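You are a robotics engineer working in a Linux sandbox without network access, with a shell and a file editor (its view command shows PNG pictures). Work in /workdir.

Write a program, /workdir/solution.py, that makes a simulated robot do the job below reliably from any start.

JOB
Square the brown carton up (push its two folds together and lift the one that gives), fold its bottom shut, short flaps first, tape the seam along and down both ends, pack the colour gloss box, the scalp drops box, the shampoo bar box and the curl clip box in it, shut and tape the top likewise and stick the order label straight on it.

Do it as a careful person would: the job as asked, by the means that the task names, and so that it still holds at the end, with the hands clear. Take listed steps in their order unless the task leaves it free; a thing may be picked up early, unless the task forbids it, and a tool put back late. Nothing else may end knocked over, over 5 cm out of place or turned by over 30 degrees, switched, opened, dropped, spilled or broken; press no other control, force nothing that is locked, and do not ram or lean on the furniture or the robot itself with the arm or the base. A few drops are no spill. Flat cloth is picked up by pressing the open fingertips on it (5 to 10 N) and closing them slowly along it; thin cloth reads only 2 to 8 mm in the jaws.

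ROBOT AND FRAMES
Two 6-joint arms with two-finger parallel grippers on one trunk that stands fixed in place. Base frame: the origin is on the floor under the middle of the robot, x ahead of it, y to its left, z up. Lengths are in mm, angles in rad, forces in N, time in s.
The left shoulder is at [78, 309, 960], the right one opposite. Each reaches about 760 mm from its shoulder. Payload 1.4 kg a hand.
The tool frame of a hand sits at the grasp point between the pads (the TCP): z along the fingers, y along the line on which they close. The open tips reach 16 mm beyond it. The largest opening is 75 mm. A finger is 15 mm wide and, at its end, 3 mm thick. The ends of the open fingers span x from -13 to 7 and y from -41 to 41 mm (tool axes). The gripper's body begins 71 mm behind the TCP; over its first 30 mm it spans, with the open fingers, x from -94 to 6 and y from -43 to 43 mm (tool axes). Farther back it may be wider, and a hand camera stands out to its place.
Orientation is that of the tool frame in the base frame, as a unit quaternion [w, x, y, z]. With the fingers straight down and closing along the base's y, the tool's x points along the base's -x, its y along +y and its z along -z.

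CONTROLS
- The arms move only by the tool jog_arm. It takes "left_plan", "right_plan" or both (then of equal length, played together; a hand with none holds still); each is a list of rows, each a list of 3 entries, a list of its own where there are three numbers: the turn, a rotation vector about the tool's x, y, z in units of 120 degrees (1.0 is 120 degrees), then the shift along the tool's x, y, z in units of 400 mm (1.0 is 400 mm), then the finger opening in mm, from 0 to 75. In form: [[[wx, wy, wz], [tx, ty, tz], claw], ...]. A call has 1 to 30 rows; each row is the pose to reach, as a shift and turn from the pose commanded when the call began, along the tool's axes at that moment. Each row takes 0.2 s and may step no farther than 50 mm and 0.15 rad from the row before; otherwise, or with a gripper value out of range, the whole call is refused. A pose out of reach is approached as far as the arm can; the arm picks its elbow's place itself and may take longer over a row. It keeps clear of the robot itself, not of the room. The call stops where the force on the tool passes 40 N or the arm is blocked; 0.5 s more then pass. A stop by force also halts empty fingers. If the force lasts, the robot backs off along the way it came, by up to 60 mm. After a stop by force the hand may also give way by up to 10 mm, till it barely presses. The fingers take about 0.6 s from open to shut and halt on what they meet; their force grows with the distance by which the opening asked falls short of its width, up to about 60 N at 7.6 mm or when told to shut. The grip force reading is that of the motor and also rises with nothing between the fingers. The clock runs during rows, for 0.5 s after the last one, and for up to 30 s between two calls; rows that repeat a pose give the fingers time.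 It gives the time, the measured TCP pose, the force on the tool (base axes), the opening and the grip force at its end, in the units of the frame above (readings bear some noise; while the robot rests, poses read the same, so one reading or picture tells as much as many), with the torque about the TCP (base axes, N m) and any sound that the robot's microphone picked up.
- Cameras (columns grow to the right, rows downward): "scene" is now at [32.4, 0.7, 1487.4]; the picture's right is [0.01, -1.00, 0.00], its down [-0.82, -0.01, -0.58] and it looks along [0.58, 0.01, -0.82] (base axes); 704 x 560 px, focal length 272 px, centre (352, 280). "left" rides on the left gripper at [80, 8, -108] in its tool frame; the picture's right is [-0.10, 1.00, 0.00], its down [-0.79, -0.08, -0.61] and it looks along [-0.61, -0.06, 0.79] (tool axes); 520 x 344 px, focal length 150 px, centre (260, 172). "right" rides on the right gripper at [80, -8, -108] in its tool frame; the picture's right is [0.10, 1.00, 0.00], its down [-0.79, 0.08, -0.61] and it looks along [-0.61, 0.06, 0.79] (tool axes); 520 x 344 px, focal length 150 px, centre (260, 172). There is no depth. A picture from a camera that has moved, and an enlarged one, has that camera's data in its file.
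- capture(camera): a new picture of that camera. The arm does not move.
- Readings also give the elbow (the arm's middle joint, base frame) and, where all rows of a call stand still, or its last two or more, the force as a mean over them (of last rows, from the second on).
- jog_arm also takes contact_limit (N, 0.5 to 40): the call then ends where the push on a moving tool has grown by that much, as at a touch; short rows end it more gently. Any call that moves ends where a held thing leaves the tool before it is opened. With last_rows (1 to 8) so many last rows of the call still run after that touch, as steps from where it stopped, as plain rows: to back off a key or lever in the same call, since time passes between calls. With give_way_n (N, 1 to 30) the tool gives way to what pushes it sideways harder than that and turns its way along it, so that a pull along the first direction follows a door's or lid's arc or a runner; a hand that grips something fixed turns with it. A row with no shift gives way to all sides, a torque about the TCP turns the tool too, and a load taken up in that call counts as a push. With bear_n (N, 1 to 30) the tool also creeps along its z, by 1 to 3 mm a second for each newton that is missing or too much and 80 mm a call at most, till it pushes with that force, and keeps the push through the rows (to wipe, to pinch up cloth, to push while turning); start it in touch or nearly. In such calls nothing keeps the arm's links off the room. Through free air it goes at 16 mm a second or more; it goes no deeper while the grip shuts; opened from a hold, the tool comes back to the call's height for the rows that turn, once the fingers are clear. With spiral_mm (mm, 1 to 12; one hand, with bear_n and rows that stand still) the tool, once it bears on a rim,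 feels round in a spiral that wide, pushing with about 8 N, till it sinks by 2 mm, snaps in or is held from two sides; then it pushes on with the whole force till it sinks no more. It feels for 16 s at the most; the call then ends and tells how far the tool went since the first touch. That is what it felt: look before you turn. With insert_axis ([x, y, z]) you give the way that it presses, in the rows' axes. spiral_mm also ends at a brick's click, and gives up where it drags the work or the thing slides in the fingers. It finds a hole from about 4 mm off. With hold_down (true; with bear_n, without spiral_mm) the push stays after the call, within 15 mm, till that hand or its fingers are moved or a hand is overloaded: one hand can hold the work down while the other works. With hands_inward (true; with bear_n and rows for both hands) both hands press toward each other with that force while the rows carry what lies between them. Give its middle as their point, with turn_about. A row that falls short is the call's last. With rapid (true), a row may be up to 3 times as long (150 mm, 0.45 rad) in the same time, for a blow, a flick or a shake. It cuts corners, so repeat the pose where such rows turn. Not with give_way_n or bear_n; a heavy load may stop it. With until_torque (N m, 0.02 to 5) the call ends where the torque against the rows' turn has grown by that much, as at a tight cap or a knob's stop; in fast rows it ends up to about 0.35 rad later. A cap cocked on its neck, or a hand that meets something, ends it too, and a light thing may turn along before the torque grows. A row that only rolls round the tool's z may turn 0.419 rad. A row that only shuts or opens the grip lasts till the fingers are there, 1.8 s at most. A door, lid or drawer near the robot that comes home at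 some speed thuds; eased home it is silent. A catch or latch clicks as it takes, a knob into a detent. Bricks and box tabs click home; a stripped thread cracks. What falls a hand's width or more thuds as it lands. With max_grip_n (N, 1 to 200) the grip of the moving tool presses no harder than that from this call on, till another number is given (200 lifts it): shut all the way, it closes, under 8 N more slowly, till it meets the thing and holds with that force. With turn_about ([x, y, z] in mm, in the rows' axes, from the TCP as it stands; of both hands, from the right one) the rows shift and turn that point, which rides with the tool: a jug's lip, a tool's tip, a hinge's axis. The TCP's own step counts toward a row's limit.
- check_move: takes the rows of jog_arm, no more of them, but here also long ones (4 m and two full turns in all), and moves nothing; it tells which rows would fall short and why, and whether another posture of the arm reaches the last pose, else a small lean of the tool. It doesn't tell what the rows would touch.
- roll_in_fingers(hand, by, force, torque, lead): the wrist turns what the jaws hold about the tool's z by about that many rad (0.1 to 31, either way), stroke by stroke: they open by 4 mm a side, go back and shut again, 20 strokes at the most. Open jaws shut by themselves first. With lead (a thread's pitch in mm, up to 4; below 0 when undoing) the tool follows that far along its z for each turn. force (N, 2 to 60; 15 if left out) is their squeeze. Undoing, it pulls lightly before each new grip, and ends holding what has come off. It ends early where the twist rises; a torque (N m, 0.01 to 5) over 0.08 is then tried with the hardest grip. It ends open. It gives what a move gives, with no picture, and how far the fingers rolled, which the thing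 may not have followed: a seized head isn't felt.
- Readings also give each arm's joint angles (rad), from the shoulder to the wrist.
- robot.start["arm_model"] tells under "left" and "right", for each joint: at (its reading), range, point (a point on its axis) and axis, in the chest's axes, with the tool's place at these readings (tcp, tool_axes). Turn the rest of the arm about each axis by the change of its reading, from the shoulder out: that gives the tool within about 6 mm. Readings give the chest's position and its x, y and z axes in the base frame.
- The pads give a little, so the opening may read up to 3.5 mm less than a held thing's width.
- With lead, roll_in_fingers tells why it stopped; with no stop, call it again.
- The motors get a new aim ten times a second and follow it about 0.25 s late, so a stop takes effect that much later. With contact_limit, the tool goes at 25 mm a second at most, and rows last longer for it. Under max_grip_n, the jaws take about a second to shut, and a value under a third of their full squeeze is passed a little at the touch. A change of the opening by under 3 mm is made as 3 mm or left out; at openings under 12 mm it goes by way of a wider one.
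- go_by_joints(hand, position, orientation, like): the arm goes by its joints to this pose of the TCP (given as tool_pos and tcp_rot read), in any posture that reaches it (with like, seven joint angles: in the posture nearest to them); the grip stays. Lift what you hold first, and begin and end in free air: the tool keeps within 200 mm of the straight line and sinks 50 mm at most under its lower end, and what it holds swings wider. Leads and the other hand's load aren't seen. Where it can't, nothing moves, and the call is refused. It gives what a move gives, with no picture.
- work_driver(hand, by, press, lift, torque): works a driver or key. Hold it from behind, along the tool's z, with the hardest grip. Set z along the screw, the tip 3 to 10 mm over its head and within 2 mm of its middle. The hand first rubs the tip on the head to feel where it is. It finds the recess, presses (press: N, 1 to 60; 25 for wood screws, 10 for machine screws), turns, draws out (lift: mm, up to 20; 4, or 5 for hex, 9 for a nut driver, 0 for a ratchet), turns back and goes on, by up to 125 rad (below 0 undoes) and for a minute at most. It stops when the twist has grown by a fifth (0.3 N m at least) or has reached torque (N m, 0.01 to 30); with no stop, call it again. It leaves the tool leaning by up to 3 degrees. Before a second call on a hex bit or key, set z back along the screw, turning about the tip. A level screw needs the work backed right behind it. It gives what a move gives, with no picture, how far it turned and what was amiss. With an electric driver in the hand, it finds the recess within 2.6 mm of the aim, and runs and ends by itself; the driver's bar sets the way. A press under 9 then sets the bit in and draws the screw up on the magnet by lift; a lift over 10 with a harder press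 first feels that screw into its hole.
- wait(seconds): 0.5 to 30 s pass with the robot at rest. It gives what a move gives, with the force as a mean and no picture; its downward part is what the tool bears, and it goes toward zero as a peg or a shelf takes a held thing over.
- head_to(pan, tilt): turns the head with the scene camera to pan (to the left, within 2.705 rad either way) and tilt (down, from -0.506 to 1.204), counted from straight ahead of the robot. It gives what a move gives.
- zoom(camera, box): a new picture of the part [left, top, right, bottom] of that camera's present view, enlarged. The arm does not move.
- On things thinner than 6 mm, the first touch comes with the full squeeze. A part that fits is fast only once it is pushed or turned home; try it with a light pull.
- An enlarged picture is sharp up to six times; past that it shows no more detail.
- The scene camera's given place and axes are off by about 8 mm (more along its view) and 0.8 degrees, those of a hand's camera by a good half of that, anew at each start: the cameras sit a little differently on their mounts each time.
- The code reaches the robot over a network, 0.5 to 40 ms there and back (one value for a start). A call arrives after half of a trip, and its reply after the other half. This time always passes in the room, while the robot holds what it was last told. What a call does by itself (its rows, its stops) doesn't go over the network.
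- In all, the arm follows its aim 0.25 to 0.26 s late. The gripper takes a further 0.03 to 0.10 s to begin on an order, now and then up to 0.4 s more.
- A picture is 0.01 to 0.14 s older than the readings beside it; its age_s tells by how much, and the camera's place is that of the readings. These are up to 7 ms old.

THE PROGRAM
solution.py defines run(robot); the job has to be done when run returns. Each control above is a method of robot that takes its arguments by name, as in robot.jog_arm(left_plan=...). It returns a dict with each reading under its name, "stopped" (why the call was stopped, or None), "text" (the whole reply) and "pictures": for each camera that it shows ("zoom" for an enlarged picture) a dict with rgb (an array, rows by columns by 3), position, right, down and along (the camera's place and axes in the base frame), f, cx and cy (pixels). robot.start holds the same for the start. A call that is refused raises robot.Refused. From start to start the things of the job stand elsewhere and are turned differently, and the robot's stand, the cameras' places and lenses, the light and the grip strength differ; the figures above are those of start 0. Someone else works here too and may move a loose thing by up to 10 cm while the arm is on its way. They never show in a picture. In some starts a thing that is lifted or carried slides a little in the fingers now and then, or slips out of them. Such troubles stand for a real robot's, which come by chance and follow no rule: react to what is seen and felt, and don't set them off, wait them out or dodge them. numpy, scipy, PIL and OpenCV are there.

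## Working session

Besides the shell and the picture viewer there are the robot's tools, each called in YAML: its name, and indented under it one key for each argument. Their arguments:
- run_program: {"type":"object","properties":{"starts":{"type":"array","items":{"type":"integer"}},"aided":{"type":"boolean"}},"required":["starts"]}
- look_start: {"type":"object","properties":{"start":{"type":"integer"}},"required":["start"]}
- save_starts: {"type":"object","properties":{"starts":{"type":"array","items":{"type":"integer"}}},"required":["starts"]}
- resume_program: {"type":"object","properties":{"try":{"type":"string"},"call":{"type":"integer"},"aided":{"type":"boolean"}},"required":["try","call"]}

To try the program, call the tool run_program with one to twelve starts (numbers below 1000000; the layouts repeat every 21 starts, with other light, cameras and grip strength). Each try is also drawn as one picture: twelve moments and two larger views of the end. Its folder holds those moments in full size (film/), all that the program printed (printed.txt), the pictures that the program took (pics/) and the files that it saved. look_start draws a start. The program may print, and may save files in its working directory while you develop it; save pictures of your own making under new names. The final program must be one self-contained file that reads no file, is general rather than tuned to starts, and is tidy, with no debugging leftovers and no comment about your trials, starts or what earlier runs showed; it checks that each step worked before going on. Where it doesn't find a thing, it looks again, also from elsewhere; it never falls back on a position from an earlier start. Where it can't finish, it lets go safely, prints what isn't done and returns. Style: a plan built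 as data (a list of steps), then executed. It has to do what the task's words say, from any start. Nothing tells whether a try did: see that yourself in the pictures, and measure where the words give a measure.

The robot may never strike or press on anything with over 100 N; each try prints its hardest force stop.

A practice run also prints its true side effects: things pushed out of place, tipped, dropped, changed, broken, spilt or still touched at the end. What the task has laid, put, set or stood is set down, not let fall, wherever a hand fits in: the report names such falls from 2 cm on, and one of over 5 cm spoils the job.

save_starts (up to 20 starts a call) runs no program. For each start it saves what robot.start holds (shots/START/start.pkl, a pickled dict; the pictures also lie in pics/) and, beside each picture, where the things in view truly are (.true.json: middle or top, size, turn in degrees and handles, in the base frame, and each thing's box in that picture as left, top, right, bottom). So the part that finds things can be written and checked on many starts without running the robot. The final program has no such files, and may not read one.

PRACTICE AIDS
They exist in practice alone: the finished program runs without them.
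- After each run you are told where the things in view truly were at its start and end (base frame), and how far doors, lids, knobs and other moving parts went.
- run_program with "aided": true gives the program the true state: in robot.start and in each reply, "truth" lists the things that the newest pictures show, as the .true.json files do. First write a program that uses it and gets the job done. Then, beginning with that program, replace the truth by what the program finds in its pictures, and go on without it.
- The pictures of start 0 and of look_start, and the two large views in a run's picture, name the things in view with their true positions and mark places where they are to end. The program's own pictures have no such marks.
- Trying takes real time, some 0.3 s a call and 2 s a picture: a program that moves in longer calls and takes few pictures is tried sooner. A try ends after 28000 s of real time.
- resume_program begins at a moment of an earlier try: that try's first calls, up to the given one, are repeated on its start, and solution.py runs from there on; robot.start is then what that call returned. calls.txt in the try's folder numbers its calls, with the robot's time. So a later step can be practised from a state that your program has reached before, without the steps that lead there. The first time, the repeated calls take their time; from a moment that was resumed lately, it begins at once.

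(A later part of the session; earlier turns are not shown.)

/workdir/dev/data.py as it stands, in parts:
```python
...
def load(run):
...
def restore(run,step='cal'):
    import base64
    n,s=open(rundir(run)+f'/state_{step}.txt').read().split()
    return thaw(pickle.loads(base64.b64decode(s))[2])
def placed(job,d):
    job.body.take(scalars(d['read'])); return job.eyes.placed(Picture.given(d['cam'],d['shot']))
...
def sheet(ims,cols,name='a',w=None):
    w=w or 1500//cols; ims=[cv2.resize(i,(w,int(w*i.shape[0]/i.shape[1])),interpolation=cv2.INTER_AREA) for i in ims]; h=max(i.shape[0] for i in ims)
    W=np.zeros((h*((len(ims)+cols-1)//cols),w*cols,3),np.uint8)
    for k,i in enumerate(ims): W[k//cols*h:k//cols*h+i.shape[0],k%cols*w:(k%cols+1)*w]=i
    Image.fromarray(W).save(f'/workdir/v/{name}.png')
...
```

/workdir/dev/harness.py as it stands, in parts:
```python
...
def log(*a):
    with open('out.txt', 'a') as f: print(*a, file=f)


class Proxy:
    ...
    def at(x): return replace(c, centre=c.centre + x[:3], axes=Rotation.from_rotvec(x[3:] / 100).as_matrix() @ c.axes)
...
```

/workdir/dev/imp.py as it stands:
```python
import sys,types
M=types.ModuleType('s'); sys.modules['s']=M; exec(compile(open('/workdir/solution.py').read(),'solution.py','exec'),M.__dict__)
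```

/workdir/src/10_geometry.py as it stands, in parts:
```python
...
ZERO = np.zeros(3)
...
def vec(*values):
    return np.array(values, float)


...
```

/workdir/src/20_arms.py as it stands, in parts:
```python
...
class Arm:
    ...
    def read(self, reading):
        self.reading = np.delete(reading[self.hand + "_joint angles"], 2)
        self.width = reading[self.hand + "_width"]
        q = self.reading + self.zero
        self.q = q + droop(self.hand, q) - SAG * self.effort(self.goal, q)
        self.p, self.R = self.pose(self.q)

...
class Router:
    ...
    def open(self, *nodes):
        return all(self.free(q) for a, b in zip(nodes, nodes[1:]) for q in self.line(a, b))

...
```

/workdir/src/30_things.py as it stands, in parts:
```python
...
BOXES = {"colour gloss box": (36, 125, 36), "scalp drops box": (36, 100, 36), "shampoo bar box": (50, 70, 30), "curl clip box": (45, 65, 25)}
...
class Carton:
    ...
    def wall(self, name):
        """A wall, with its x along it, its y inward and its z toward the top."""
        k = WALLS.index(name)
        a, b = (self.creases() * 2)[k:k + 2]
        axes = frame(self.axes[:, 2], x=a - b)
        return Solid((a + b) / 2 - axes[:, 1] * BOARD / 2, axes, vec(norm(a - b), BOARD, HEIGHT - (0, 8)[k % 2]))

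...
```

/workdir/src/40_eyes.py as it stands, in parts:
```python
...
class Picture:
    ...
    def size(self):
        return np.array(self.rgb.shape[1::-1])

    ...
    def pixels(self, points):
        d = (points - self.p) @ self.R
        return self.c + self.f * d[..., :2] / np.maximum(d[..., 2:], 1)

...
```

View /workdir/v/a.png

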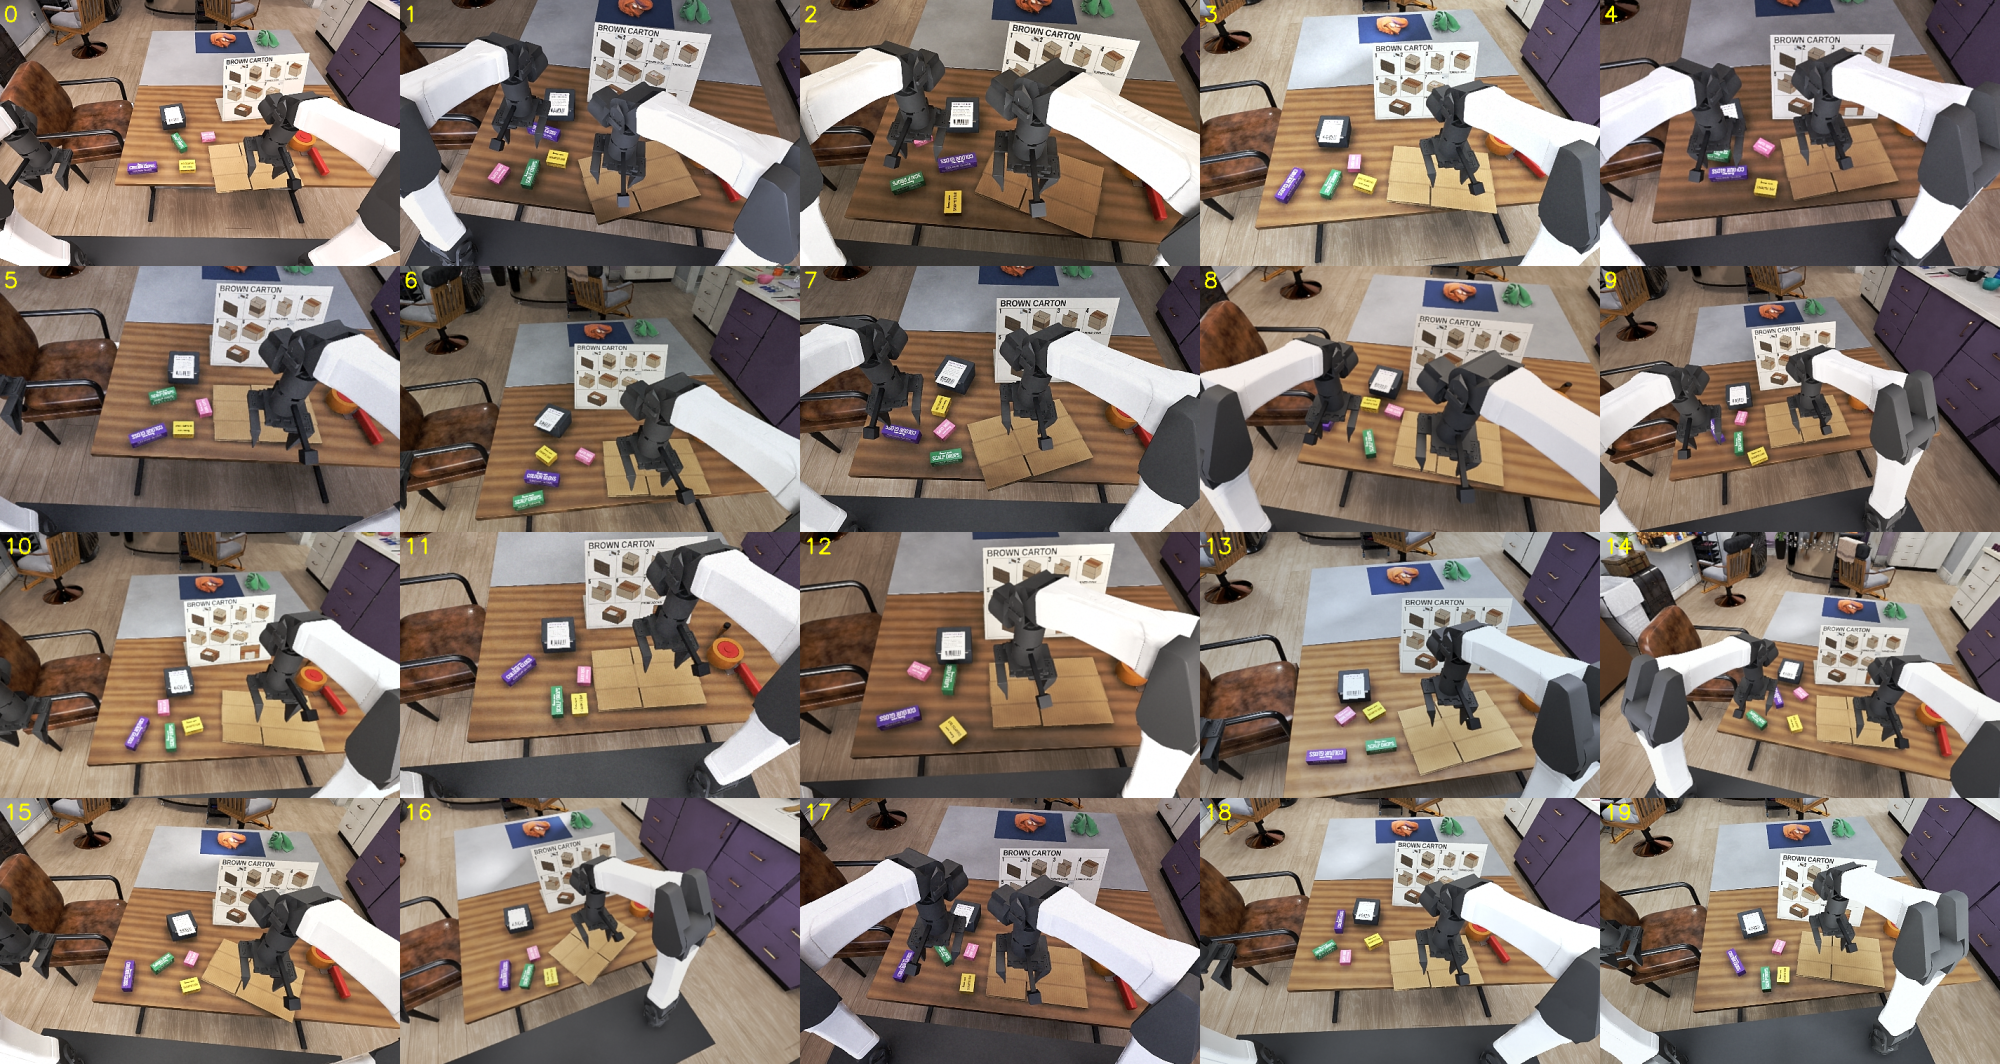

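```bash
cd /workdir && cat > /tmp/t2.py <<'E'
exec(open('/workdir/dev/data.py').read())
RUNS=['060_start0','061_start1','060_start2']+[f'061_start{k}' for k in range(3,14)]+['060_start20']
def rundir(run): return f'/workdir/runs/{run}'
import colorsys
for run in RUNS:
    d=f'/workdir/runs/{run}'
    import builtins
    globals()['rundir']=rundir
    D=load(run); job=restore(run,'truth'); T=json.load(open(d+'/layout.json'))
    def col(i,pts):
        p=placed(job,D[i]); u=p.pixels(pts).round().astype(int); ok=(u>=0).all(1)&(u<p.size).all(1)
        return np.median(p.rgb[u[ok,1],u[ok,0]],0) if ok.any() else ZERO
    g=np.array(list(product(np.linspace(-.35,.35,9),repeat=2)))
    w=job.carton.wall('back')
    out={'cart':col(27,np.array([w.at(a*200,0,b*200) for a,b in g])),'table':col(27,np.array([vec(x,y,740) for x in range(400,680,20) for y in (-500,-480,40,60,80,-460)]))}
    for n in BOXES:
        b=job.things[n]; out[n[:4]]=col(25,np.array([b.at(a*b.size[0],c*b.size[1],b.size[2]/2) for a,c in g]))
    def hsv(c): h,s,v=colorsys.rgb_to_hsv(*c); return '%3d %2d %3d'%(h*360,s*100,v)
    print(run[4:].ljust(8),' | '.join(k+' '+hsv(c) for k,c in out.items()),np.log(out['cart']/out['table']).round(2).tolist())
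E
sed -i 's|def rundir(run): return glob.glob.*|def rundir(run): return f"/workdir/runs/{run}" if os.path.isdir(f"/workdir/runs/{run}") else glob.glob(f"/workdir/runs/{run}*")[0]|' dev/data.py
echo "RUNS=['060_start0','061_start1','060_start2']+[f'061_start{k}' for k in range(3,14)]+['060_start20']" >> dev/data.py
python3 /tmp/t2.py; python3 -c "
import json
T=json.load(open('/workdir/runs/061_start5/layout.json'))
for k,t in T.items():
    if 'flap' not in k: print(t)
"
```

```text
start0   cart  34 41 231 | table  30 49 189 | colo 273 49 198 | scal 144 49 191 | sham  59 50 255 | curl 321 19 243 [0.2, 0.28, 0.34]
start1   cart  34 38 198 | table  24 51 159 | colo 256 64 169 | scal 147 51 156 | sham  52 61 244 | curl 325 39 232 [0.22, 0.4, 0.45]
start2   cart  33 53 194 | table  22 60 146 | colo 266 56 186 | scal 132 44 178 | sham  54 54 254 | curl 335 31 254 [0.28, 0.48, 0.44]
start3   cart  40 37 219 | table  26 46 170 | colo 262 55 217 | scal 146 45 212 | sham  60 48 255 | curl 301 17 252 [0.25, 0.42, 0.41]
start4   cart  33 41 204 | table  23 50 165 | colo 262 58 194 | scal 143 48 162 | sham  52 55 253 | curl 322 34 255 [0.21, 0.37, 0.37]
start5   cart  32 37 181 | table  24 44 137 | colo 256 54 183 | scal 144 43 161 | sham  53 56 238 | curl 318 29 237 [0.28, 0.4, 0.4]
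start6   cart  38 43 177 | table  24 45 147 | colo 263 58 172 | scal 145 50 169 | sham  56 59 233 | curl 325 27 233 [0.18, 0.32, 0.21]
start7   cart  37 36 199 | table  25 55 156 | colo 262 60 188 | scal 154 23 186 | sham  53 61 237 | curl 325 28 239 [0.24, 0.48, 0.6]
start8   cart  36 42 201 | table  29 51 174 | colo 266 37 184 | scal 139 40 175 | sham  52 60 238 | curl 332 28 240 [0.14, 0.26, 0.32]
start9   cart  35 41 197 | table  24 55 152 | colo 261 60 186 | scal 144 50 176 | sham  52 56 247 | curl 330 29 243 [0.26, 0.47, 0.53]
start10  cart  38 40 212 | table  32 44 195 | colo 263 30 223 | scal 146 41 203 | sham  61 43 254 | curl 317 20 251 [0.08, 0.16, 0.17]
start11  cart  36 43 192 | table  29 49 151 | colo 260 57 190 | scal 146 23 193 | sham  55 50 248 | curl 326 27 246 [0.24, 0.35, 0.36]
start12  cart  32 49 183 | table  22 50 126 | colo 261 53 166 | scal 131 35 154 | sham  49 58 243 | curl 332 37 242 [0.37, 0.5, 0.41]
start13  cart  41 30 192 | table  33 35 168 | colo 266 30 198 | scal 136 23 187 | sham  63 49 232 | curl 302 20 224 [0.13, 0.2, 0.21]
start20  cart  37 33 224 | table  29 52 185 | colo 265 43 210 | scal 152 45 208 | sham  59 47 255 | curl 318 19 254 [0.19, 0.37, 0.53]
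{'name': 'colour gloss box', 'centre': [418.0, 140.0, 758.0], 'size': [36.0, 125.0, 36.0], 'yaw': 25.0, 'tilt': 0, 'foot_top_z': [740.0, 776.0]}
{'name': 'brown carton inside', 'top': [498.0, -195.0, 818.0], 'size': [208.0, 138.0], 'yaw': -90.0}
{'name': 'scalp drops box', 'centre': [589.0, 105.0, 758.0], 'size': [36.0, 100.0, 36.0], 'yaw': -161.0, 'tilt': 0, 'foot_top_z': [740.0, 776.0]}
{'name': 'shampoo bar box', 'centre': [448.0, 21.0, 755.0], 'size': [50.0, 70.0, 30.0], 'yaw': 2.0, 'tilt': 0, 'foot_top_z': [740.0, 770.0]}
{'name': 'curl clip box', 'centre': [545.0, -49.0, 752.0], 'size': [45.0, 65.0, 25.0], 'yaw': -74.0, 'tilt': 0, 'foot_top_z': [740.0, 765.0]}
{'name': 'order label', 'centre': [690.0, 30.0, 815.0], 'size': [76.0, 114.0, 0.0], 'yaw': -90.0, 'tilt': 0, 'foot_top_z': [814.0, 816.0]}
{'name': 'brown carton left wall', 'centre': [540.0, -160.0, 748.0], 'moves': 'turns', 'axis': [-1.0, 0.0, 0.0], 'pivot': [540.0, -235.0, 749.0], 'now': 2.0, 'shut_open': [90.0, 0.0]}
{'name': 'brown carton back wall', 'centre': [540.0, -345.0, 751.0], 'moves': 'turns', 'axis': [-1.0, 0.0, 0.0], 'pivot': [540.0, -455.0, 749.0], 'now': 178.0, 'shut_open': [90.0, 0.0]}
{'name': 'brown carton', 'centre': [540.0, -195.0, 742.0], 'size': [220.0, 96.0, 4.0], 'yaw': -90.0, 'tilt': 0, 'foot_top_z': [740.0, 743.0]}
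```

```bash
cd /workdir && cat > /tmp/t3.py <<'E'
exec(open('/workdir/dev/data.py').read())
D=load('061_start5')
sheet([D[i]['shot']['rgb'] for i in range(4,24)],5,w=400)
E
python3 /tmp/t3.py; grep -h '"red tape gun\|carton leaflet\|label feeder' -r runs/060_start0/layout.json >/dev/null; python3 - <<'E'
import json,glob
for k in (0,12):
  for c in ('scene','left','right'):
    for t in json.load(open(f'/workdir/shots/{k}/pics/000_{c}.true.json')):
        if t['name'] in('red tape gun','carton leaflet','label feeder','order label') : print(k,c,t)
E
```

```text
Traceback (most recent call last):
  File "<stdin>", line 5, in <module>
TypeError: string indices must be integers, not 'str'
```

View /workdir/v/a.png

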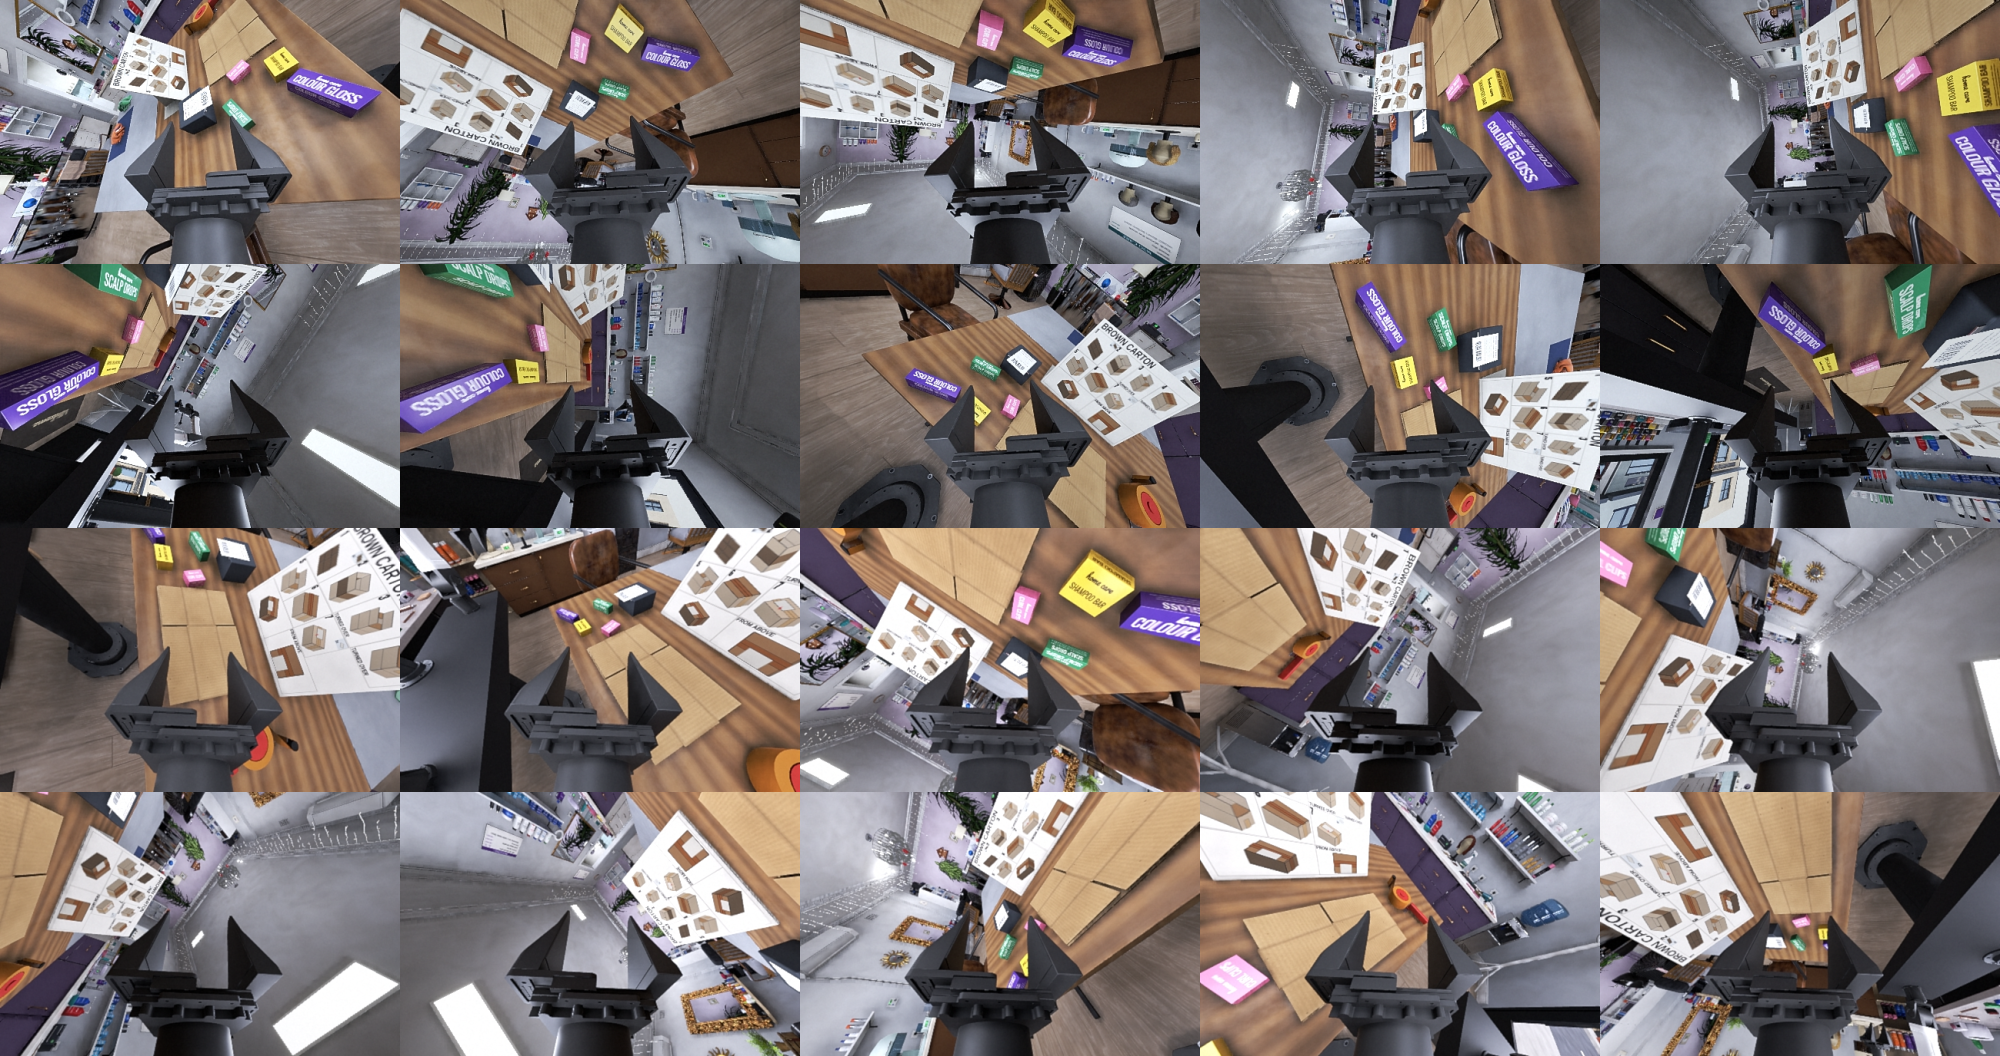

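```bash
cd /workdir && python3 - <<'E'
import json,glob
for k in (0,12,4):
  for c in ('scene','left','right'):
    T=json.load(open(f'/workdir/shots/{k}/pics/000_{c}.true.json'))
    T=T if isinstance(T,list) else [v for v in T.values() if isinstance(v,list)][0]
    for t in T:
        if t['name'] in('red tape gun','carton leaflet','label feeder','order label') : print(k,c,t)
E
cat > /tmp/t3.py <<'E'
exec(open('/workdir/dev/data.py').read())
D=load('061_start5');E=load('061_start3')
sheet([D[26]['shot']['rgb'][60:500,150:600],E[26]['shot']['rgb'][60:500,150:600],D[28]['shot']['rgb'][100:540,150:600]],3,w=600)
E
python3 /tmp/t3.py
```

```text
0 scene {'name': 'order label', 'centre': [744.0, 87.0, 815.0], 'size': [76.0, 114.0, 0.0], 'yaw': -78.0, 'tilt': 0, 'foot_top_z': [814.0, 816.0], 'box': [324, 212, 350, 238]}
0 left {'name': 'order label', 'centre': [744.0, 87.0, 815.0], 'size': [76.0, 114.0, 0.0], 'yaw': -78.0, 'tilt': 0, 'foot_top_z': [814.0, 816.0], 'box': [140, 256, 179, 276]}
0 right {'name': 'order label', 'centre': [744.0, 87.0, 815.0], 'size': [76.0, 114.0, 0.0], 'yaw': -78.0, 'tilt': 0, 'foot_top_z': [814.0, 816.0]}
12 scene {'name': 'order label', 'centre': [590.0, 80.0, 815.0], 'size': [76.0, 114.0, 0.0], 'yaw': -90.0, 'tilt': 0, 'foot_top_z': [814.0, 816.0], 'box': [291, 203, 325, 242]}
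12 scene {'name': 'label feeder', 'centre': [616.0, 80.0, 777.0], 'size': [120.0, 118.0, 75.0], 'yaw': -90.0, 'tilt': 0, 'foot_top_z': [740.0, 815.0], 'box': [283, 195, 336, 250]}
12 left {'name': 'order label', 'centre': [590.0, 80.0, 815.0], 'size': [76.0, 114.0, 0.0], 'yaw': -90.0, 'tilt': 0, 'foot_top_z': [814.0, 816.0], 'box': [73, 218, 131, 242]}
12 left {'name': 'label feeder', 'centre': [616.0, 80.0, 777.0], 'size': [120.0, 118.0, 75.0], 'yaw': -90.0, 'tilt': 0, 'foot_top_z': [740.0, 815.0], 'box': [76, 202, 154, 246]}
12 right {'name': 'order label', 'centre': [590.0, 80.0, 815.0], 'size': [76.0, 114.0, 0.0], 'yaw': -90.0, 'tilt': 0, 'foot_top_z': [814.0, 816.0]}
12 right {'name': 'label feeder', 'centre': [616.0, 80.0, 777.0], 'size': [120.0, 118.0, 75.0], 'yaw': -90.0, 'tilt': 0, 'foot_top_z': [740.0, 815.0], 'box': [282, 199, 296, 241]}
4 scene {'name': 'order label', 'centre': [587.0, 136.0, 815.0], 'size': [76.0, 114.0, 0.0], 'yaw': -80.0, 'tilt': 0, 'foot_top_z': [814.0, 816.0], 'box': [262, 208, 286, 229]}
4 scene {'name': 'label feeder', 'centre': [613.0, 141.0, 777.0], 'size': [120.0, 118.0, 75.0], 'yaw': -80.0, 'tilt': 0, 'foot_top_z': [740.0, 815.0], 'box': [260, 200, 299, 247]}
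4 left {'name': 'order label', 'centre': [587.0, 136.0, 815.0], 'size': [76.0, 114.0, 0.0], 'yaw': -80.0, 'tilt': 0, 'foot_top_z': [814.0, 816.0], 'box': [266, 197, 305, 224]}
4 left {'name': 'label feeder', 'centre': [613.0, 141.0, 777.0], 'size': [120.0, 118.0, 75.0], 'yaw': -80.0, 'tilt': 0, 'foot_top_z': [740.0, 815.0], 'box': [263, 183, 310, 225]}
4 right {'name': 'order label', 'centre': [587.0, 136.0, 815.0], 'size': [76.0, 114.0, 0.0], 'yaw': -80.0, 'tilt': 0, 'foot_top_z': [814.0, 816.0]}
4 right {'name': 'label feeder', 'centre': [613.0, 141.0, 777.0], 'size': [120.0, 118.0, 75.0], 'yaw': -80.0, 'tilt': 0, 'foot_top_z': [740.0, 815.0], 'box': [344, 210, 367, 251]}
```

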